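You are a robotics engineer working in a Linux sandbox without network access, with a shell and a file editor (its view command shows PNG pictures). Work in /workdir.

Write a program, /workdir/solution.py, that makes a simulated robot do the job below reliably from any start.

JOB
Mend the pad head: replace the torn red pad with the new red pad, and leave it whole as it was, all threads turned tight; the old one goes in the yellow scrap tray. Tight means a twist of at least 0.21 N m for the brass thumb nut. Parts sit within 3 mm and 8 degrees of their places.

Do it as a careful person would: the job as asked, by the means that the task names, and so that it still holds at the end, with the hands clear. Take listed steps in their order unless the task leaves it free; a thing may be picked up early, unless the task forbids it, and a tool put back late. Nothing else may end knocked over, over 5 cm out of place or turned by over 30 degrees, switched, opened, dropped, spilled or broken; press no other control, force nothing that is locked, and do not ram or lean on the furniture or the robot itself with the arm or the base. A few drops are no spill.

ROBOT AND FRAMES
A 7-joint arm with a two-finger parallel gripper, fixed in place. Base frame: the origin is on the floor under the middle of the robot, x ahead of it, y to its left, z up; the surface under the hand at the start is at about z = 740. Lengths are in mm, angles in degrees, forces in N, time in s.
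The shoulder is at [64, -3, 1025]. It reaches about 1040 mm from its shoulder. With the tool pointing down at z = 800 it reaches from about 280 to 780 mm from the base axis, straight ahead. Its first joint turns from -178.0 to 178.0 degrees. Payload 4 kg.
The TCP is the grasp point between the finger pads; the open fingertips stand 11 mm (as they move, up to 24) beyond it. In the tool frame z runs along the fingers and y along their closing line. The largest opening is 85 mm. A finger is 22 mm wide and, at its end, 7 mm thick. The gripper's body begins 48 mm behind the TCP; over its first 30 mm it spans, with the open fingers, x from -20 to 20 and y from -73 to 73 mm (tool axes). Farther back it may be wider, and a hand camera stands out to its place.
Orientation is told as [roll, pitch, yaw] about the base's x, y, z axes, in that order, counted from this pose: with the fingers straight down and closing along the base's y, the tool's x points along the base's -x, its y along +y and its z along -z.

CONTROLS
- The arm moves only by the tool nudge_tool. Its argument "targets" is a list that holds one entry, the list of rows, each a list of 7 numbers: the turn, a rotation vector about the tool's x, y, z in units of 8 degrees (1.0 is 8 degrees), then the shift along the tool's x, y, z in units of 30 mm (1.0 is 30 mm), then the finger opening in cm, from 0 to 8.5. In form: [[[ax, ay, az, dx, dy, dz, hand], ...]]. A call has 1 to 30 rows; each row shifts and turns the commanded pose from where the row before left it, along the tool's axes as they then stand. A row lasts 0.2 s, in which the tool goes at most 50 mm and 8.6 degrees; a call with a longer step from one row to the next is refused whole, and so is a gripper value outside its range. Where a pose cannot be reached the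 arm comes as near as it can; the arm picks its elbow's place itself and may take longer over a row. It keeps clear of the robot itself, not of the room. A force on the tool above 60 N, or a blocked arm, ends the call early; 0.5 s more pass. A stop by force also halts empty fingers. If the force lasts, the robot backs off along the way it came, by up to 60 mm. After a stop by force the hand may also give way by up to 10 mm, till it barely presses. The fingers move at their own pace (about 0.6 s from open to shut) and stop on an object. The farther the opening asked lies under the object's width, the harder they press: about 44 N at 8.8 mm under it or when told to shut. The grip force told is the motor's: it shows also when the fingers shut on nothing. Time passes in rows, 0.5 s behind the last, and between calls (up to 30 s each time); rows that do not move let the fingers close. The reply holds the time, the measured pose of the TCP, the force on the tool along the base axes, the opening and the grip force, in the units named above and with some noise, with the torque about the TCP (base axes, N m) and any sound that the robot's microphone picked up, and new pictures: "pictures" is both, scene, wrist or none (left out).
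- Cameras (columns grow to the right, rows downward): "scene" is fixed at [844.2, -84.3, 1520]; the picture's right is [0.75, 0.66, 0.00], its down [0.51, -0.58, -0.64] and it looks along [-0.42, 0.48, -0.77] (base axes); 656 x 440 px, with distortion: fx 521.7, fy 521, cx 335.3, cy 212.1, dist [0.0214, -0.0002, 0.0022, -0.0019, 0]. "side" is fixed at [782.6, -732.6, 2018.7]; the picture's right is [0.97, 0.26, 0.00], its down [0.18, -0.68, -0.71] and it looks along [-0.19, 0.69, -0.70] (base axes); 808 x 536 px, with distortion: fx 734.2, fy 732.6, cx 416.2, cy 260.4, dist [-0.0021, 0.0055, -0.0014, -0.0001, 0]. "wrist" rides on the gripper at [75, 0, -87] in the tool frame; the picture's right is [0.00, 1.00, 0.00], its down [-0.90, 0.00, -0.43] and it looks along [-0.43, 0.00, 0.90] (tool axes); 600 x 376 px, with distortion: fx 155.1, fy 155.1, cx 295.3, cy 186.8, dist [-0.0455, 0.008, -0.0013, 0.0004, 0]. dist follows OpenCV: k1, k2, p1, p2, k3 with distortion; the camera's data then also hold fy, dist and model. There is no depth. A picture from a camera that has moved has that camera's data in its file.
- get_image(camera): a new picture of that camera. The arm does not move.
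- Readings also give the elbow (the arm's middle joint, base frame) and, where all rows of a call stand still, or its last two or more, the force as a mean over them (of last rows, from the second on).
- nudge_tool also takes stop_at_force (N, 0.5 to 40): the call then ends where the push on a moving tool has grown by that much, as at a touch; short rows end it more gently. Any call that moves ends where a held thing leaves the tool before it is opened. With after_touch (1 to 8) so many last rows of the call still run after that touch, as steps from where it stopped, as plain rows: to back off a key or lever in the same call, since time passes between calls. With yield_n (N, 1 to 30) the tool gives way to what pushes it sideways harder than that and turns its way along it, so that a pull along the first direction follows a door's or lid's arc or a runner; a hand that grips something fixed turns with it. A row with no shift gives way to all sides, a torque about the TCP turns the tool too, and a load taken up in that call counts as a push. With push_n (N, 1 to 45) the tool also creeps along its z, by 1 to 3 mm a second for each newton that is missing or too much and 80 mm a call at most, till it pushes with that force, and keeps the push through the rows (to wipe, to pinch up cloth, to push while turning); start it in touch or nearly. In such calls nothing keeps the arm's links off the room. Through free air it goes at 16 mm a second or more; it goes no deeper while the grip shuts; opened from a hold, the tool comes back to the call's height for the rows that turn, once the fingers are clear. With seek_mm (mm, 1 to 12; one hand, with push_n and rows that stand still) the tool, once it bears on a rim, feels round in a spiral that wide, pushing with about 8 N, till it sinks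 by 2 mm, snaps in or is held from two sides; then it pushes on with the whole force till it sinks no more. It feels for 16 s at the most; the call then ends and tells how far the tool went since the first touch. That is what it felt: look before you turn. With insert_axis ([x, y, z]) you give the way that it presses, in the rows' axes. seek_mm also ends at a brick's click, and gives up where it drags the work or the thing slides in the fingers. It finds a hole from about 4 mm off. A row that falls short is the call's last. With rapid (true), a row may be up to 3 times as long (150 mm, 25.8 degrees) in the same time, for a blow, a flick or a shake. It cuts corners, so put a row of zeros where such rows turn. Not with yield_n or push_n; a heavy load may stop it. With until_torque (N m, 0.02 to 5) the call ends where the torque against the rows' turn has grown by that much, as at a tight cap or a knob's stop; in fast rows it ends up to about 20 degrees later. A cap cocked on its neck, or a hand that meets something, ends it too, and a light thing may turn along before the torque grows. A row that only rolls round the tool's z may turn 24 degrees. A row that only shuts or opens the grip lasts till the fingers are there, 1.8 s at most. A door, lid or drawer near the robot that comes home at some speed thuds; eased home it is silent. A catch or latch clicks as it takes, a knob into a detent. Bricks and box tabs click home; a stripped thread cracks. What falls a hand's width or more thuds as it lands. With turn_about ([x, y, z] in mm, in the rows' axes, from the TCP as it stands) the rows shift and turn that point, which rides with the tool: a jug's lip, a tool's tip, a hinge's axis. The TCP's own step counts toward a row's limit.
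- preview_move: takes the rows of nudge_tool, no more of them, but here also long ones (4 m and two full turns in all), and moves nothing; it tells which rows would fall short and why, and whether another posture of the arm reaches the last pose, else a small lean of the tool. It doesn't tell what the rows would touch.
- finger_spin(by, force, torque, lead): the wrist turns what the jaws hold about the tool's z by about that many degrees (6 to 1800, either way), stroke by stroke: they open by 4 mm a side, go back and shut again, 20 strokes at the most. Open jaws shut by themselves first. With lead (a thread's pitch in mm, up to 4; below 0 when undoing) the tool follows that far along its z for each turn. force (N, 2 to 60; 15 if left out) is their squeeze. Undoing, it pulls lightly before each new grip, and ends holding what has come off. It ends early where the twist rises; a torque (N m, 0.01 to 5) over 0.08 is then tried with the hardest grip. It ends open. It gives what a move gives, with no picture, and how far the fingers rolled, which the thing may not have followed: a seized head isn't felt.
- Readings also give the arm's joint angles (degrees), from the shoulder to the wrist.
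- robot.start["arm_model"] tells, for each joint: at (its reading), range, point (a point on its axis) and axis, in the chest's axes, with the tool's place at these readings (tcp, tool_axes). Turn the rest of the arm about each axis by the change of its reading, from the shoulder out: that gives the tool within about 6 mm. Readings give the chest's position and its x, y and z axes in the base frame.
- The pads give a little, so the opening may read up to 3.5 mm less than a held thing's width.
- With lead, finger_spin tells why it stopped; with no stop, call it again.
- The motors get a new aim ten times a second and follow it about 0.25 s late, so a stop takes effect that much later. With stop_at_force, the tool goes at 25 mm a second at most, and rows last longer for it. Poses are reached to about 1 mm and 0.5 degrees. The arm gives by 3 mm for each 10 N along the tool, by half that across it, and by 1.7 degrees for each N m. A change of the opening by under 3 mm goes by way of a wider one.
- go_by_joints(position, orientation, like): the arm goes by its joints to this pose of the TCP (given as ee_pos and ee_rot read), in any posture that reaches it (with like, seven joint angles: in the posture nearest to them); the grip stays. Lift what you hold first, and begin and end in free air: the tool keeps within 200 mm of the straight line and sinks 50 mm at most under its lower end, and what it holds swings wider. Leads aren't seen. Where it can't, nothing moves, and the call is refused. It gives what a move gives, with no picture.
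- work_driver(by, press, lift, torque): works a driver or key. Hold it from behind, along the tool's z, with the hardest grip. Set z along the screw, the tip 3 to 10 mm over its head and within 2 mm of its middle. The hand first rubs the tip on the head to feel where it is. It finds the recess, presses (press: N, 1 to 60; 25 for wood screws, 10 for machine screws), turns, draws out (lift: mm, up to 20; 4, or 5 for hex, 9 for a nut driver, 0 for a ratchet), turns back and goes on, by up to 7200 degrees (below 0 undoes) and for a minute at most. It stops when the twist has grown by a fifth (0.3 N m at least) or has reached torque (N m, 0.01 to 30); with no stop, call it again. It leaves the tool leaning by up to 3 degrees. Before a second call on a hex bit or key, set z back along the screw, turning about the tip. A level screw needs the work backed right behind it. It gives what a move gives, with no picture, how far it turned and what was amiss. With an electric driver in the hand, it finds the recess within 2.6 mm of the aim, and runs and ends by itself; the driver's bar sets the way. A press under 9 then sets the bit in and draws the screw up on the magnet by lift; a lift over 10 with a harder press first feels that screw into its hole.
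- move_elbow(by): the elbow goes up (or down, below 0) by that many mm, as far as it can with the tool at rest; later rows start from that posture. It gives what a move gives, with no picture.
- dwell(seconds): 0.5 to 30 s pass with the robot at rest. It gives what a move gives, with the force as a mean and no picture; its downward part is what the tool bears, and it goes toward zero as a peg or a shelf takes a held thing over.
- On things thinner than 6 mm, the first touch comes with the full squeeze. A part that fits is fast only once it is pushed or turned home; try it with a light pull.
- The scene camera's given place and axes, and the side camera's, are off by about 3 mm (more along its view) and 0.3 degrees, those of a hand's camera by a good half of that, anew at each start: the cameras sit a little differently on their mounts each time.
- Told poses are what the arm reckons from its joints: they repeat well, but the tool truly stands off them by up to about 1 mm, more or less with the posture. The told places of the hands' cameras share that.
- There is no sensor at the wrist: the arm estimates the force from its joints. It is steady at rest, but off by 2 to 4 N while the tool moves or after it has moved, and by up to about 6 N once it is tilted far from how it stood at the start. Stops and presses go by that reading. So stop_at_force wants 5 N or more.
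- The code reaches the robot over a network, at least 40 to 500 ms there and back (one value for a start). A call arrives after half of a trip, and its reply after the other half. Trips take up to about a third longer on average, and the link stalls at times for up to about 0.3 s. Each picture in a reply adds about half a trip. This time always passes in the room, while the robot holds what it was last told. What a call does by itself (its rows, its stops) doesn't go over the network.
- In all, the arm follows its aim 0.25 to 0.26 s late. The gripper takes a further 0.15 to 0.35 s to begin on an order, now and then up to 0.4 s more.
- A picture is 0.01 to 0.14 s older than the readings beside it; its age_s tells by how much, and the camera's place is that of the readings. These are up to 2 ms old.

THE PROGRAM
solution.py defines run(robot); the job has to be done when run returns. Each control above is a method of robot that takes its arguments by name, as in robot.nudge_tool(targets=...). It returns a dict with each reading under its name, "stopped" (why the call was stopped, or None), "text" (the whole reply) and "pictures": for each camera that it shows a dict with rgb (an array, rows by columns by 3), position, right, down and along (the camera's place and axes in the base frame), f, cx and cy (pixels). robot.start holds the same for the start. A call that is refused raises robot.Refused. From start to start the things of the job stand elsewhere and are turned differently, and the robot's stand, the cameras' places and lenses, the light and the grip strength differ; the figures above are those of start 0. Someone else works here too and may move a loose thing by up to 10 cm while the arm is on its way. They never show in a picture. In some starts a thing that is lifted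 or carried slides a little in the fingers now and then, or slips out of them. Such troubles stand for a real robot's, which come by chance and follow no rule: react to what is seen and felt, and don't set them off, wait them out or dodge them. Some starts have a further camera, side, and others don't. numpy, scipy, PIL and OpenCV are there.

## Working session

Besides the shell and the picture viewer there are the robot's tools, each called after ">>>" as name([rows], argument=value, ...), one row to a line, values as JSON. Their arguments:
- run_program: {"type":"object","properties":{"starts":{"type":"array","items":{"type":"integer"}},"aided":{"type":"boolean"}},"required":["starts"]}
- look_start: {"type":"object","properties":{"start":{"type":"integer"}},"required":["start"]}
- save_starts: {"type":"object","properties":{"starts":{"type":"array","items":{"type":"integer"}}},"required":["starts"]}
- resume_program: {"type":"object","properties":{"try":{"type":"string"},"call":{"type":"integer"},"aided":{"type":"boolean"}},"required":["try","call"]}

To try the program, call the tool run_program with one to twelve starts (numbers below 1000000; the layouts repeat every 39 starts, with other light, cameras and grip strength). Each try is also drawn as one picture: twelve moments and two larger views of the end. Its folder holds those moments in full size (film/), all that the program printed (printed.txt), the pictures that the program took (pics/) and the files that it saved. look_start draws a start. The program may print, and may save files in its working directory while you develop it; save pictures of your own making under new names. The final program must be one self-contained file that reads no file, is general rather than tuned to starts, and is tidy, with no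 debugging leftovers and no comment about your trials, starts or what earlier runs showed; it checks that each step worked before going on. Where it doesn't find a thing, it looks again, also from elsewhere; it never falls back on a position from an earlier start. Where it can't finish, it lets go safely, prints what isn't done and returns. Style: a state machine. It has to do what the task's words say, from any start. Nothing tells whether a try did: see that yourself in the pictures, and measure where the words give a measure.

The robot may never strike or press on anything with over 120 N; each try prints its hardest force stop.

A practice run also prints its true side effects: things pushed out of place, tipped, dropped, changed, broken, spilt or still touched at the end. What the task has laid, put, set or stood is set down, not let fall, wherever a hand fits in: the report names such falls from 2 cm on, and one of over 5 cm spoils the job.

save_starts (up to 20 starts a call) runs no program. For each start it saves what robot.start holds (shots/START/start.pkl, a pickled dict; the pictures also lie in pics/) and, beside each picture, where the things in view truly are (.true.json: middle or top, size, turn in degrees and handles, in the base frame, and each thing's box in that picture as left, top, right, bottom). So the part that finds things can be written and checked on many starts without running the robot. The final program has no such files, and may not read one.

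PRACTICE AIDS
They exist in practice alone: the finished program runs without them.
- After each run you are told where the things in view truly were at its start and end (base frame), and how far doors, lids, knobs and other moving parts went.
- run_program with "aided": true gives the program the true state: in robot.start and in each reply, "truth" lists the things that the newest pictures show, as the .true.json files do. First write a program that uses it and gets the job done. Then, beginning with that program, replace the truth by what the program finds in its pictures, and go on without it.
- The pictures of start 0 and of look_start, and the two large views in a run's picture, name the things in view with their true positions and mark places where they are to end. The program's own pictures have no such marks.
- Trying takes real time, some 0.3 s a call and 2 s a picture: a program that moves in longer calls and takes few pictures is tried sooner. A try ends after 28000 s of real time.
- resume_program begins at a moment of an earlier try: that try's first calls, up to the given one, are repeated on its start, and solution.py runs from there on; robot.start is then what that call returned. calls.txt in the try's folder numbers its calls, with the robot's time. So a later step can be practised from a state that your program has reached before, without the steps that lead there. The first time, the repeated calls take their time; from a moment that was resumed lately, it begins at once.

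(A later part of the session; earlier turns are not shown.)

```bash
cd /workdir; ls; wc -l src/*.py; cat build.py; cat src/a_geometry.py src/b_shapes.py
```

```text
build.py
dev
dump.py
dump.txt
dump2.py
pics
runs
shots
solution.py
src
start0
  111 src/a_geometry.py
  188 src/b_shapes.py
  279 src/c_vision.py
  152 src/d_arm.py
  207 src/e_bench.py
  566 src/f_job.py
  110 src/z_dev.py
 1613 total
"""build.py final | dev [extra.py ...] [resume RUN CALL]"""
import sys,glob,pickle,zlib,base64
s=''.join(open(f).read() for f in sorted(glob.glob('/workdir/src/[a-y]_*.py')))
a=sys.argv[1:]
if a[0]=='dev':
    s+=open('/workdir/src/z_dev.py').read()
    if 'resume' in a:
        k=a.index('resume'); f=open(f'/workdir/runs/{a[k+1]}/states.pkl','rb'); blob=None
        try:
            while True:
                b=pickle.load(f); st=pickle.loads(zlib.decompress(b))
                if st['n']==int(a[k+2]) and blob is None: blob=b; print('resume at',st['state'])
        except EOFError: pass
        s+=f'RESUME = {base64.b64encode(blob)!r}\n'
    for x in a[1:]:
        if x.endswith('.py'): s+=open(x).read()
open('/workdir/solution.py','w').write(s); compile(s,'solution.py','exec'); print(len(s.split('\n')),'lines')
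"""Mend the pad head: swap its torn red pad for the new one and close it up again.

Lengths are in mm, angles in degrees and forces in N. A pose is a 4x4 matrix in the base
frame. A thing's own frame lies in the middle of its underside, z up and x along its length.
The hand's frame lies at the TCP, z toward the wrist and y along the closing line.
"""
import copy
import enum
import functools
import itertools
from dataclasses import dataclass

import cv2
import numpy as np
from scipy.ndimage import maximum_filter1d
from scipy.optimize import least_squares
from scipy.spatial.transform import Rotation


# ---------------------------------------------------------------- geometry

def frame(x=0.0, y=0.0, z=0.0, yaw=0.0, pitch=0.0, roll=0.0):
    pose = np.eye(4)
    pose[:3, :3] = Rotation.from_euler("ZYX", [yaw, pitch, roll], degrees=True).as_matrix()
    pose[:3, 3] = x, y, z
    return pose


def motion(steps):
    """Poses for steps given as shift and rotation vector (..., 6)."""
    steps = np.asarray(steps, float)
    poses = np.tile(np.eye(4), steps.shape[:-1] + (1, 1))
    poses[..., :3, :3] = Rotation.from_rotvec(steps[..., 3:], degrees=True).as_matrix()
    poses[..., :3, 3] = steps[..., :3]
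    return poses


def step_between(start, end):
    """Shift and rotation vector that lead from one pose to another, in the first one's axes."""
    step = inverse(start) @ end
    return np.r_[step[:3, 3], Rotation.from_matrix(step[:3, :3]).as_rotvec(degrees=True)]


def inverse(pose):
    return np.linalg.inv(pose)


def place(pose, points):
    return np.asarray(points) @ np.swapaxes(pose[..., :3, :3], -1, -2) + pose[..., None, :3, 3]


def shifted(pose, shift):
    moved = pose.copy()
    moved[:3, 3] += shift
    return moved


def raised(pose, height):
    return shifted(pose, (0, 0, height))


def distance(first, second):
    return float(np.linalg.norm(first[:3, 3] - second[:3, 3]))


def wrap(angle):
    return (angle + 180) % 360 - 180


def bearing(vector):
    return float(np.degrees(np.arctan2(vector[1], vector[0])))


def tilt_of(pose):
    return float(np.degrees(np.arccos(np.clip(pose[2, 2], -1, 1))))


def yaw_of(pose):
    """The turn about the vertical that is left when the tilt is taken out."""
    return float(np.degrees(np.arctan2(pose[1, 0] - pose[0, 1], pose[0, 0] + pose[1, 1])))


def levelled(pose, z=None):
    return frame(pose[0, 3], pose[1, 3], pose[2, 3] if z is None else z, yaw_of(pose))


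def spots_round(centre, radius, spacing=8.0):
    """A grid of places (x, y) within a circle."""
    ticks = np.arange(-radius, radius + 1, spacing)
    grid = np.array(list(itertools.product(ticks, ticks)))
    return grid[np.linalg.norm(grid, axis=1) <= radius] + centre[:2]


def block(length, width, bottom, top, x=0.0, y=0.0):
    return np.array(list(itertools.product((x - length / 2, x + length / 2),
                                           (y - width / 2, y + width / 2), (bottom, top))), float)


def lathe(profile, x=0.0, y=0.0):
    """Points on a round body whose profile is given as (diameter, height) pairs."""
    angles = np.linspace(0, 2 * np.pi, 24, endpoint=False)
    return np.array([(x + diameter / 2 * np.cos(angle), y + diameter / 2 * np.sin(angle), z)
                     for diameter, z in profile for angle in angles])


def shell(points, spacing):
    """Points spread over the faces of the box that bounds the given points."""
    low, high = points.min(0), points.max(0)
    ticks = [np.linspace(a, b, int(np.ceil((b - a) / spacing)) + 1) for a, b in zip(low, high)]
    grid = np.array(list(itertools.product(*ticks)))
    return grid[((grid == low) | (grid == high)).any(1)]


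# ---------------------------------------------------------------- the things of the job

GREEN, RED, YELLOW, BLUE, PALE, OTHER, UNSEEN = range(7)
BRIGHT, DARK = (1, 0, 0), (-1, 0, 0)
REDDISH, BLUISH, NOT_BLUE = (1, -1, 0), (-1, 0, 1), (1, 0, -1)

TABLE_GUESS = 740.0
STUDS = (-105.0, 105.0)
POCKETS = (-48.0, 0.0, 48.0)
PAD_SEAT, PLATE_SEAT, PLATE_TOP, THREAD_START = 22.0, 31.0, 40.0, 48.0
LEAD = 1.25


@dataclass
class Patch:
    """A convex body of one colour; other colours in `also` may show on or before it.

    A shiny body may glare white instead.
    """
    points: np.ndarray
    colour: int
    also: tuple = ()
    weight: float = 1.0
    shiny: bool = False


@dataclass
class Outline:
    """A convex body that stands out in a mix of R, G and B; without one it only hides others.

    With a `side` of 1 it shows only from above, with -1 only from below. A sheer body may be
    lighter or darker than what is round it.
    """
    points: np.ndarray
    mix: tuple = None
    side: int = 0
    sheer: bool = False


@dataclass
class Grip:
    """A way to hold a part: its width there, the heights on it that the fingertips go to from above
    and from below, how far the fingers are told to close beyond that width, and the turns and
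    shifts along the part at which it can be had."""
    width: float
    tips: tuple
    squeeze: float
    spins: range
    alongs: tuple = (0,)


@dataclass
class Shape:
    """How a thing looks, the boxes that it fills, and how it is handled.

    The first grip is the one to fit it with, and `entry` is how far it sinks into its place.
    `rests` are the tilts at which it lies still on the table.
    """
    patches: list
    outlines: list
    bodies: list
    grips: tuple = ()
    symmetry: int = 2
    entry: float = 3.0
    rests: tuple = (0,)


ANY_WAY, FOUR_WAYS, ACROSS, ALONG = range(0, 360, 15), range(0, 360, 90), range(0, 360, 180), range(90, 360, 180)

DOME = lathe([(32.3, 9), (33.3, 20), (32.6, 26), (28.5, 32), (21.6, 37), (14.5, 40.5), (5, 42.8)])
PAD = Shape(
    patches=[Patch(DOME, RED, weight=2), Patch(block(42, 42, 8, 9), PALE, (RED,))],
    outlines=[Outline(DOME, REDDISH), Outline(block(41.6, 41.6, 9, 9), BRIGHT, side=1),
              Outline(block(41.6, 41.6, 0, 9), BRIGHT, side=-1)],
    bodies=[block(42, 42, 0, 9), block(32, 32, 9, 30), block(22, 22, 30, 43)],
    grips=(Grip(42, (3.7, 12), 7, FOUR_WAYS), Grip(33.5, (12.5, 33), 5, ANY_WAY)),
    symmetry=4, rests=(0, 105))

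NUT = Shape(
    patches=[Patch(lathe([(30, 8), (30, 16)]), YELLOW, (PALE,), shiny=True)],
    outlines=[Outline(lathe([(29.7, 16)]), BRIGHT, side=1), Outline(lathe([(8.5, 16)]), DARK, side=1),
              Outline(lathe([(29.7, 4)]), BRIGHT, side=-1), Outline(lathe([(9, 0)]), DARK, side=-1)],
    bodies=[block(28, 28, 0, 16)],
    grips=(Grip(30, (3.5, 13), 9, ANY_WAY),), symmetry=24, entry=5, rests=(0, 90, 180))

PLATE = Shape(
    patches=[Patch(block(55, 56, 0, 9, x), BLUE, (PALE,)) for x in (-95.5, 95.5)]
    + [Patch(block(136, 10, 3, 12, y=y), BLUE, (PALE,), 0.5) for y in (-23, 23)],
    outlines=[Outline(block(246.8, 56.5, 8.7, 8.7), BLUISH)]
    + [Outline(lathe([(9.5, 8.8)], x), NOT_BLUE) for x in STUDS]
    + [Outline(lathe([(36.4, 12)], x), NOT_BLUE) for x in POCKETS],
    bodies=[block(246, 56, 0, 9), block(146, 51, 9, 12)],
    grips=(Grip(56, (1.5, 9), 8, ACROSS, (0, -37, 37, -74, 74)), Grip(19, (1.5, 9), 9, ALONG, (-24, 24))),
    entry=22)

LID = block(149.2, 55.4, 31.8, 31.8)
COVER = Shape(
    patches=[Patch(block(150, 56, 28, 32), PALE, (OTHER,))],
    outlines=[Outline(LID, BRIGHT, sheer=True)],
    bodies=[block(150, 56, 0, 32)],
    grips=tuple(Grip(56, tips, 5.5, ACROSS, (0, -22, 22, -45, 45)) for tips in ((12, 20), (20, 12))),
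    rests=(0, 90, 180))

FIXTURE = Shape(
    patches=[Patch(block(292, 84, 12, 14), PALE, (BLUE, YELLOW, RED, OTHER), weight=2),
             Patch(block(246, 56, 14, 28), BLUE)],
    outlines=[Outline(block(292, 84.1, 13.6, 13.6), BRIGHT)]
    + [Outline(lathe([(8, 16)], x, y), DARK) for x in (-136, 136) for y in (-30, 30)],
    bodies=[block(292, 84, 0, 14), block(246, 56, 14, 25)]
    + [block(side, side, 25, top, x) for x in STUDS for side, top in ((20, 31), (8, 53))])

HEAD = Shape(
    patches=[Patch(lathe([(30, 50), (30, 56)], x), YELLOW, (PALE,)) for x in STUDS]
    + [Patch(block(48, 56, 31, 40, x), BLUE, (YELLOW, PALE)) for x in (-99, 99)] + FIXTURE.patches[:1],
    outlines=FIXTURE.outlines + [Outline(block(246, 56, 14, 40)), Outline(block(150, 56, 40, 72))]
    + [Outline(face.points + (x, 0, PLATE_TOP), face.mix) for x in STUDS for face in NUT.outlines[:2]],
    bodies=FIXTURE.bodies)

TRAY_FLOOR = 4.0
TRAY = Shape(
    patches=[Patch(np.vstack([block(128, 98, 0, 0), block(152, 92, 38, 38), block(122, 122, 38, 38)]),
                   YELLOW)],
    outlines=[],
    bodies=[block(16, 112, 0, 41, x=x) for x in (-69, 69)]
    + [block(142, 16, 0, 41, y=y) for y in (-54, 54)])

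SHEET = place(frame(z=4, roll=60), block(420, 300, 0, 0, y=150))
LEAFLET = Shape(
    patches=[Patch(SHEET, PALE, (BLUE, YELLOW, RED))],
    outlines=[Outline(SHEET, BRIGHT)],
    bodies=[block(424, 156 - 0.57 * z, z, z + 12, y=78 + 0.285 * z) for z in range(0, 265, 12)],
    symmetry=1)


class Thing:
    """A thing on the table: where it is, where it belongs and where it may be put by."""

    def __init__(self, name, shape, pose):
        self.name, self.shape, self.pose = name, shape, pose
        self.seat, self.spot = pose, None
        self.skin = np.vstack([shell(body, 12) for body in shape.bodies])
        self.height = self.skin[:, 2].max()

    def gap_to(self, points, pose=None):
        """The least distance of the points from the thing; below zero if one is inside."""
        local = place(inverse(self.pose if pose is None else pose), points)[:, None]
        beyond = np.maximum(np.min(self.shape.bodies, 1) - local, local - np.max(self.shape.bodies, 1))
        return float((np.linalg.norm(np.maximum(beyond, 0), axis=-1) + np.minimum(beyond.max(-1), 0)).min())

    def twin_near(self, pose, other):
        """Of all poses that look like the given one, the one that is turned most like the other."""
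        twins = [pose @ frame(yaw=yaw) for yaw in np.arange(0, 360, 360 / self.shape.symmetry)]
        return max(twins, key=lambda twin: np.trace(twin[:3, :3].T @ other[:3, :3]))

    def upturned(self, pose):
        return pose @ frame(z=self.height, roll=180)

    def standoff(self, hand):
        """The step back along its axis that takes the fingers of a hand clear of the thing."""
        local = place(inverse(hand) @ self.pose, self.skin)
        return frame(z=local[np.abs(local[:, 0]) < 40, 2].max(initial=-20) + 35)


def finger_reach(opening):
    """How far the fingertips stand beyond the TCP."""
    return float(np.interp(opening, [0, 30, 42, 56, 70, 85], [24, 23.4, 22.3, 19.8, 16.2, 11]))


def finger_blocks(opening):
    tip = -finger_reach(opening)
    return [block(length, outer - inner, tip + bottom, tip + top, y=side * (opening + inner + outer) / 2)
            for side in (-1, 1)
            for length, inner, outer, bottom, top in ((22, 0, 7.5, 0, 20), (22, 0, 14, 20, 38),
                                                      (28, 8, 33, 40, 62))]


def hand_blocks(opening):
    """Boxes round the fingers, the gripper's body, the wrist and the cameras on them."""
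    return finger_blocks(opening) + [
        block(40, 146, 48, 80), block(76, 100, 80, 150), block(92, 92, 150, 330),
        block(36, 40, 70, 115, x=-76), block(42, 44, 65, 115, x=51), block(40, 92, 145, 185, x=-58)]


@functools.cache
def hand_skin(opening):
    return np.vstack([shell(body, 11 if body[0, 2] < 45 else 22) for body in hand_blocks(opening)])
```

```bash
cd /workdir; cat src/c_vision.py src/d_arm.py
```

```text
# ---------------------------------------------------------------- seeing

def is_green(rgb):
    red, green, blue = np.moveaxis(rgb, -1, 0)
    return (green > 1.13 * red) & (green > 1.05 * blue) & (green > 22)


def white_balance(rgb):
    """Gains that give the table top the same green in every camera."""
    rgb = rgb.astype(np.float32)
    table = rgb[is_green(rgb) & (rgb[..., 1] > 30)]
    return np.array([49, 71, 50]) / np.median(table, axis=0) if len(table) > 500 else np.ones(3)


def colour_classes(raw, gains):
    raw = cv2.GaussianBlur(raw, (0, 0), 0.6)
    rgb = raw * gains
    red, green, blue = np.moveaxis(np.where(raw.max(-1, keepdims=True) > 250, raw, rgb), -1, 0)
    glare = raw[..., 0] > 245
    return np.select(
        [is_green(rgb),
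         (red > 1.7 * green) & (red > 1.7 * blue) & (red > 35),
         (blue < np.where(glare, 0.82, 0.62) * np.minimum(red, green)) & (red > 40),
         (red < 0.66 * blue) & (blue > 45),
         rgb.max(-1) < 62,
         blue > 0.79 * red],
        [GREEN, RED, YELLOW, BLUE, UNSEEN, PALE], OTHER).astype(np.uint8)


def sample(image, pixels):
    """The image's values at pixels of any array shape; zero outside of it."""
    flat = np.clip(pixels.reshape(-1, 2), -9, 9999).astype(np.float32)
    grid = np.resize(flat, (len(flat) // 1024 + 1, 1024, 2))
    values = cv2.remap(image, grid, None, cv2.INTER_LINEAR)
    return values.ravel()[:len(flat)].reshape(pixels.shape[:-1])


class View:
    """One picture, freed of distortion, with its camera and the colour class of each pixel."""

    def __init__(self, picture, gains):
        self.focal = np.array([picture["f"], picture.get("fy", picture["f"])])
        self.centre = np.array([picture["cx"], picture["cy"]]) - 0.5
        matrix = np.vstack([np.column_stack([np.diag(self.focal), self.centre]), (0, 0, 1)])
        raw = np.asarray(picture["rgb"], np.float32)
        maps = cv2.initUndistortRectifyMap(matrix, np.array(picture.get("dist", [0.0] * 5)), None,
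                                           matrix, raw.shape[1::-1], cv2.CV_32FC1)
        raw = cv2.remap(raw, *maps, cv2.INTER_CUBIC)
        self.rgb = (raw * gains).astype(np.float32)
        self.classes = colour_classes(raw, gains)
        self.hidden = np.zeros(self.classes.shape, np.uint8)
        self.camera = np.eye(4)
        self.camera[:3] = np.column_stack([picture[k] for k in ("right", "down", "along", "position")])

    def corrected(self, correction):
        view = copy.copy(self)
        view.camera = self.camera @ correction
        return view

    def project(self, points):
        local = (points - self.camera[:3, 3]) @ self.camera[:3, :3]
        return self.centre + self.focal * local[..., :2] / np.maximum(local[..., 2:], 5.0)

    def paint(self, image, points, value):
        hull = cv2.convexHull(np.round(self.project(points) * 8).astype(np.int32))
        cv2.fillConvexPoly(image, hull, value, shift=3)

    def hide(self, points):
        self.paint(self.hidden, points, 1)
        self.paint(self.classes, points, UNSEEN)

    def shows(self, points):
        """The share of the points that lie in the picture and not behind the robot."""
        return float(sample(np.float32(self.classes != UNSEEN), self.project(points)).mean())


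def dimmest(views, points):
    """How bright the darkest part of a face is, over all views that show its points."""
    values = np.concatenate([sample(view.rgb[..., 0] * (view.hidden == 0), view.project(points)) for view in views])
    return np.percentile(np.r_[values[values > 0], 0], 10)


class Finder:
    """Rates poses of a shape by the colours that it would cover, and searches for the best.

    Pixels that the known other things account for neither count for a pose nor against it.
    """

    COMPASS = np.array([np.cos(np.radians(np.arange(7, 360, 22.5))),
                        np.sin(np.radians(np.arange(7, 360, 22.5)))])
    RINGS, SHARES, HALO = np.array([0.35, 0.68, 0.92]), np.array([0.28, 0.38, 0.34]), 1.12

    def __init__(self, shape, views, others, table):
        self.shape, self.views, self.table = shape, views, table
        self.size = np.ptp(np.vstack(shape.bodies)[:, 0])
        self.random = np.random.default_rng(0)
        self.evidence = []
        for view in views:
            expected = np.full_like(view.classes, UNSEEN)
            drawn = [(place(thing.pose, patch.points), patch.colour)
                     for thing in others for patch in thing.shape.patches]
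            for points, colour in sorted(drawn, key=lambda item: item[0][:, 2].max()):
                view.paint(expected, points, colour)
            self.evidence.append([self._weigh(view, expected, patch) for patch in shape.patches])

    @staticmethod
    def _weigh(view, expected, patch):
        def vacant(*colours):
            return cv2.dilate(np.uint8(np.isin(expected, colours)), np.ones((3, 3), np.uint8)) == 0

        own = (view.classes == patch.colour) & vacant(patch.colour)
        wrong = ~np.isin(view.classes, (patch.colour, UNSEEN, *patch.also))
        if patch.shiny:
            own |= (view.rgb[..., :2].min(-1) > 180) & (view.classes != UNSEEN) & vacant(patch.colour, PALE)
        return cv2.GaussianBlur(np.float32(np.select([own, wrong], [1, -1])), (0, 0), 0.8)

    def rate(self, poses):
        """About 1 where the shape fills an area of its colours, 0 or less where it doesn't."""
        total = np.zeros(len(poses))
        for view, maps in zip(self.views, self.evidence):
            for patch, evidence in zip(self.shape.patches, maps):
                points = place(poses, patch.points)
                extremes = (view.project(points) @ self.COMPASS).argmax(1)
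                middle = points.mean(1, keepdims=True)
                first = np.take_along_axis(points, extremes[..., None], 1) - middle
                second = np.roll(first, -1, axis=1)
                areas = np.linalg.norm(np.cross(first, second), axis=-1) + 1e-6
                rim = np.stack([first + (second - first) * share for share in (0.12, 0.5, 0.88)])
                inside = sum(share * sample(evidence, view.project(middle + ring * rim))
                             for ring, share in zip(self.RINGS, self.SHARES))
                beyond = np.maximum(sample(evidence, view.project(middle + self.HALO * rim)), 0)
                total += patch.weight * ((inside - 0.6 * beyond).mean(0) * areas).sum(1) / areas.sum(1)
        return total / (len(self.views) * sum(patch.weight for patch in self.shape.patches))

    def quality(self, pose):
        """The rating of a pose, counted over those views that can show it."""
        points = place(pose, np.vstack([ring * patch.points + (1 - ring) * patch.points.mean(0)
                                        for patch in self.shape.patches for ring in self.RINGS]))
        shown = sum(view.shows(points) for view in self.views)
        return float(self.rate(pose[None])[0]) * len(self.views) / max(shown, 0.4 * len(self.views))

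    def _possible(self, poses):
        lowest = place(poses, np.vstack(self.shape.bodies))[..., 2].min(1)
        steepest = min(max(self.shape.rests) + 45, 180)
        return poses[(lowest > self.table - 7) & (poses[:, 2, 2] >= np.cos(np.radians(steepest)))]

    def polish(self, poses, tumbled=False):
        """Improves on the given poses by ever smaller random steps."""
        pivot = frame(*np.vstack(self.shape.bodies).mean(0))
        shift = 5 + self.size / 15
        spread = np.array([shift, shift, 4, 9, 9, 12] if tumbled else [shift, shift, 0, 0, 0, 12])
        for shrink in 0.78 ** np.arange(12):
            steps = self.random.normal(size=(200, 6)) * spread * shrink * self.random.random((200, 1))
            parents = poses[self.random.integers(len(poses), size=200)]
            children = parents @ pivot @ motion(2 * steps) @ inverse(pivot)
            poses = np.concatenate([poses, self._possible(children)])
            poses = poses[np.argsort(-self.rate(poses))[:10]]
        return poses[0]

    def search(self, spots, tumbled=False, yaws=(-180, 180)):
        """The best pose over the given spots (x, y): upright on the table, or lying anyhow."""
        key = self.shape.patches[0].points.mean(0)
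        heights = np.arange(8, 90, 14) if tumbled else key[2:]
        anchors = np.vstack([np.column_stack([spots, np.full(len(spots), self.table + height)])
                             for height in heights])
        votes = sum(sample(maps[0], view.project(anchors)) for view, maps in zip(self.views, self.evidence))
        odds = np.maximum(votes, 1e-3) ** 2
        anchors = self.random.choice(anchors, 5000, p=odds / odds.sum())
        poses = motion(np.outer(self.random.uniform(*yaws, len(anchors)), [0, 0, 0, 0, 0, 1]))
        if tumbled:
            leans = self.random.choice([5, 25, 90], (len(poses), 1))
            poses = poses @ motion(self.random.normal(size=(len(poses), 6)) * leans * [0, 0, 0, 1, 1, 0])
        poses[:, :3, 3] = anchors - poses[:, :3, :3] @ key
        poses = self._possible(poses)
        poses = poses[np.argsort(-self.rate(poses))]
        found = []
        while len(poses) and len(found) < 4:
            near = np.linalg.norm(poses[:, :3, 3] - poses[0, :3, 3], axis=1) < 30 + self.size / 8
            found.append(self.polish(poses[near][:10], tumbled))
            poses = poses[~near]
        return found[int(self.rate(np.array(found)).argmax())]


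def outline_points(view, shape, pose):
    """For each outline, its visible points in the shape's frame and their normals in the picture."""
    eye_height = (inverse(pose) @ view.camera)[2, 3]
    facing = [outline for outline in shape.outlines if outline.side * (eye_height - outline.points[0, 2]) >= 0]
    for outline in facing or shape.outlines:
        if outline.mix is None:
            continue
        world = place(pose, outline.points)
        covered = view.hidden.copy()
        for other in facing:
            solid = np.ptp(other.points[:, 2]) > 0
            if solid and place(pose, other.points)[:, 2].mean() > world[:, 2].mean():
                view.paint(covered, place(pose, other.points), 1)
        covered[[0, -1]] = covered[:, [0, -1]] = 1
        clear = np.float32(cv2.dilate(covered, np.ones((5, 5), np.uint8)) == 0)
        pixels = view.project(world)
        ring = cv2.convexHull(np.float32(pixels), returnPoints=False)[:, 0]
        ring = np.r_[ring, ring[0]]
        sides = np.diff(pixels[ring], axis=0)
        lengths = np.linalg.norm(sides, axis=1) + 1e-9
        marks = np.r_[0, np.cumsum(lengths)]
        stations = np.linspace(0, marks[-1], int(np.clip(marks[-1] / 2, 12, 160)), endpoint=False)
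        side = np.searchsorted(marks, stations, side="right") - 1
        points = np.column_stack([np.interp(stations, marks, axis) for axis in outline.points[ring].T])
        normals = sides[side, ::-1] * (1, -1) / lengths[side, None]
        keep = sample(clear, view.project(place(pose, points))) > 0.99
        yield outline, points[keep], normals[keep]


def match_edges(view, shape, pose, span):
    """Pairs outline points with the best edge within `span` pixels across the outline.

    Gives the points, their normals, the edges' pixels and whether each edge is distinct.
    """
    offsets = np.arange(-span - 1.5, span + 1.51, 0.5)
    matches = []
    for outline, points, normals in outline_points(view, shape, pose):
        pixels = view.project(place(pose, points))
        image = view.rgb @ np.float32(outline.mix)
        across = pixels[:, None] + offsets[:, None] * normals[:, None]
        profile = sum(sample(image, across + k * normals[:, None, ::-1] * (1, -1)) for k in (-1, 0, 1)) / 3
        drop = profile[:, :-4] - profile[:, 4:]
        if outline.sheer:
            drop = np.where(profile[:, :-4] > 150, np.abs(drop), drop)
        crest = drop[:, 1:-1] >= np.maximum(drop[:, :-2], drop[:, 2:])
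        best = (crest * drop[:, 1:-1] * np.exp(-0.5 * (offsets[3:-3] / span) ** 2)).argmax(1) + 1
        before, peak, after = (drop[np.arange(len(drop)), best + k] for k in (-1, 0, 1))
        fine = np.clip(0.25 * (after - before) / np.maximum(2 * peak - before - after, 1e-3), -0.5, 0.5)
        edges = pixels + (offsets[best + 2] + fine)[:, None] * normals
        matches.append((points, normals, edges, (peak > 9) & (peak >= np.maximum(before, after))))
    return [np.concatenate(column) for column in zip(*matches)]


def faces_lengthwise(view, pose, points, normals):
    """Which outline points tell more about a shift along the shape than about one across it."""
    pixels = view.project(place(pose, points))
    along, across = (np.abs(((view.project(place(pose, points + axis)) - pixels) * normals).sum(1))
                     for axis in np.eye(3)[:2])
    return along > across


def fit_edges(shape, views, pose, freedom, camera_freedom=(0,) * 6, spans=(6, 4, 2.5, 1.5)):
    """Moves a pose, within about `freedom` (shifts and turns), till its outlines lie on edges.

    Gives the pose, its support and the cameras' correction. The support is the share of the outline
    that found an edge, taken of the sides or of the ends, whichever is less.
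    """
    scale = np.r_[freedom, camera_freedom, 0.2]
    free = scale > 0
    state = np.zeros(free.sum())

    def unpack(values):
        full = np.zeros(len(scale))
        full[free] = values * scale[free]
        return pose @ motion(full[:6]), motion(full[6:12]), full[12]

    def misses(values):
        moved, correction, swell = unpack(values)
        return np.concatenate([
            (((view.corrected(correction).project(place(moved, points)) - edges) * normals).sum(1) + swell)[distinct]
            for view, (points, normals, edges, distinct) in zip(views, matches)])

    for span in spans:
        matches = [match_edges(view.corrected(unpack(state)[1]), shape, unpack(state)[0], span)
                   for view in views]
        for tolerance in (span / 2, span / 4):
            weights = 1.5 / np.sqrt(1 + (misses(state) / tolerance) ** 2)
            state = least_squares(lambda values: np.r_[weights * misses(values), values], state,
                                  method="lm", max_nfev=60).x
    hits = np.abs(misses(state)) < 1
    distinct = np.concatenate([match[3] for match in matches])
    ends = np.concatenate([faces_lengthwise(view, pose, *match[:2]) for view, match in zip(views, matches)])
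    support = min(hits[group[distinct]].sum() / max(group.sum(), 10) for group in (ends, ~ends))
    return unpack(state)[0], float(support), unpack(state)[1]


# ---------------------------------------------------------------- the robot

class Setback(Exception):
    """A step didn't work; it may be tried again."""


class Arm:
    """Turns poses of the hand into rows for nudge_tool, and keeps the newest readings."""

    ROLL_LIMIT, BEND_LIMIT = 158.0, 112.0
    TOOL_SIGNS = np.array([-1, 1, -1, -1, 1, -1])

    def __init__(self, robot):
        self.robot = robot
        self.read(robot.start)
        self.aim, self.opening = self.pose, min(self.width, 85.0)
        self.load, self.hold = None, None
        model = robot.start["arm_model"]
        joints = np.array(model["point"])
        self.shoulder = robot.start["chest position"] + np.r_[joints[0, :2], joints[1, 2]]
        self.links = np.linalg.norm(joints[[3, 5]] - joints[[1, 3]], axis=1)
        self.hand_length = np.linalg.norm(joints[5] - model["tcp"])

    def read(self, reply):
        roll, pitch, yaw = reply["ee_rot"]
        self.pose = frame(*reply["ee_pos"], yaw, pitch, roll)
        self.reply, self.width = reply, reply["width"]

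    def wrist(self, pose):
        return pose[:3, 3] + self.hand_length * pose[:3, 2]

    def swing(self, pose):
        return bearing(self.wrist(pose) - self.shoulder)

    def roll_at(self, pose):
        """What the last joint reads at a pose with the elbow up; near its ends, on its present side."""
        roll, reading = wrap(180 + yaw_of(pose) - self.swing(pose)), self.reply["joint angles"][6]
        return roll if abs(roll - reading) < 305 else reading + wrap(roll - reading)

    def reaches(self, pose):
        outward = self.wrist(pose) - self.shoulder
        radius, span, (upper, lower) = np.linalg.norm(outward[:2]), np.linalg.norm(outward), self.links
        if radius < 250 or span > upper + lower - 12 or abs(self.roll_at(pose)) > self.ROLL_LIMIT:
            return False
        dip = np.arccos((span ** 2 + lower ** 2 - upper ** 2) / (2 * span * lower)) - np.arctan2(outward[2], radius)
        forearm = np.r_[outward[:2] / radius * np.cos(dip), -np.sin(dip)]
        return -forearm @ pose[:3, 2] > np.cos(np.radians(self.BEND_LIMIT))

    def line(self, start, end, stride):
        """Poses along a straight way; the hand turns the way round that its last joint allows."""
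        turn = self.roll_at(end) - self.roll_at(start) + wrap(self.swing(end) - self.swing(start))
        first, last = (step_between(np.eye(4), pose @ frame(yaw=-yaw_of(pose))) for pose in (start, end))
        count = int(max(distance(start, end) / stride,
                        np.hypot(turn, np.linalg.norm(last[3:] - first[3:])) / 7)) + 1
        return [motion(first + share * (last - first)) @ frame(yaw=yaw_of(start) + share * turn)
                for share in np.arange(1, count + 1) / count]

    def follow(self, poses, **options):
        """Goes through the poses, a row for each. Tells whether a touch ended the way."""
        for index in range(0, len(poses), 30):
            start, batch = self.aim, poses[index:index + 30]
            steps = [step_between(a, b) * self.TOOL_SIGNS for a, b in zip([start] + batch, batch)]
            rows = [np.r_[step[3:] / 8, step[:3] / 30, self.opening / 10].round(6).tolist() for step in steps]
            self.read(self.robot.nudge_tool(targets=[rows], **options))
            stop, text = self.reply["stopped"], self.reply["text"]
            short = "out of reach" in text
            if stop and "row's line" in text:
                way = batch[-1][:3, 3] - start[:3, 3]
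                self.aim = shifted(start, way * (way @ (self.pose - start)[:3, 3]) / max(way @ way, 1e-6))
            else:
                self.aim = self.pose if stop or short else batch[-1]
            if self.load:
                self.load.pose = self.pose @ self.hold
                if self.reply["grip_force"] < 3:
                    lost, self.load = self.load, None
                    raise Setback(f"the {lost.name} slipped out of the fingers")
            if short or (stop and not {"stop_at_force", "seek_mm"} & set(options)):
                raise Setback(f"the arm stopped short: {stop or 'out of reach'}")
            if stop:
                return True
        return False

    def move(self, goal, stride=30.0):
        self.follow(self.line(self.aim, goal, stride) + [goal])

    def feel(self, goal, force=8.0, stride=4.5):
        """Moves straight to the goal unless something is met first; tells whether it was."""
        return self.follow(self.line(self.aim, goal, stride), stop_at_force=force)

    def trim(self):
        """Makes the next move take up most of what the hand stands off its aim; tells if that is little."""
        miss = step_between(self.aim, self.pose)
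        self.aim = self.aim @ motion(0.7 * miss)
        return np.abs(miss[:3]).max() < 0.35 and np.abs(miss[3:]).max() < 0.25

    def settle(self, goal, rounds=2):
        for _ in range(rounds):
            self.move(goal)
            if self.trim():
                break

    def set_fingers(self, opening):
        self.opening = min(opening, 85.0)
        self.follow([self.aim] * 2)

    def stroke(self, opening, turn, rise=0.0):
        """Sets the fingers, then rolls the hand about its own axis while it rises."""
        self.opening = opening
        count = int(abs(turn) / 23.9) + 1
        self.follow([self.aim @ frame(z=rise * share, yaw=turn * share)
                     for share in np.r_[0:count + 1, count] / count])


class Eyes:
    """Takes pictures and masks the robot in them."""

    def __init__(self, arm):
        self.arm = arm
        self.gains = {name: white_balance(picture["rgb"])
                      for name, picture in arm.robot.start["pictures"].items()}
        self.correction = np.eye(4)

    def middle(self, height):
        """The place at that height which the scene camera looks at."""
        position, along = (np.array(self.arm.robot.start["pictures"]["scene"][k]) for k in ("position", "along"))
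        return position + along * (height - position[2]) / along[2]

    def wrist(self, hide_load=True):
        arm = self.arm
        arm.follow([arm.aim], pictures="wrist")
        view = View(arm.reply["pictures"]["wrist"], self.gains["wrist"]).corrected(self.correction)
        return self._masked(view, hand_blocks(arm.width)[:7], hide_load)

    def fixed(self):
        arm, views = self.arm, []
        joints = [arm.shoulder, np.array(arm.reply["elbow"]), arm.wrist(arm.pose)]
        girth = block(90, 90, -45, 45)
        for name in sorted(set(self.gains) - {"wrist"}):
            view = View(arm.robot.get_image(camera=name)["pictures"][name], self.gains[name])
            for first, second in zip(joints, joints[1:]):
                view.hide(np.vstack([first + girth, second + girth]))
            views.append(self._masked(view, hand_blocks(arm.width), True))
        return views

    def _masked(self, view, blocks, hide_load):
        for body in blocks:
            view.hide(place(self.arm.pose, body))
        if hide_load and self.arm.load:
            view.hide(place(self.arm.load.pose, self.arm.load.skin))
        return view
```

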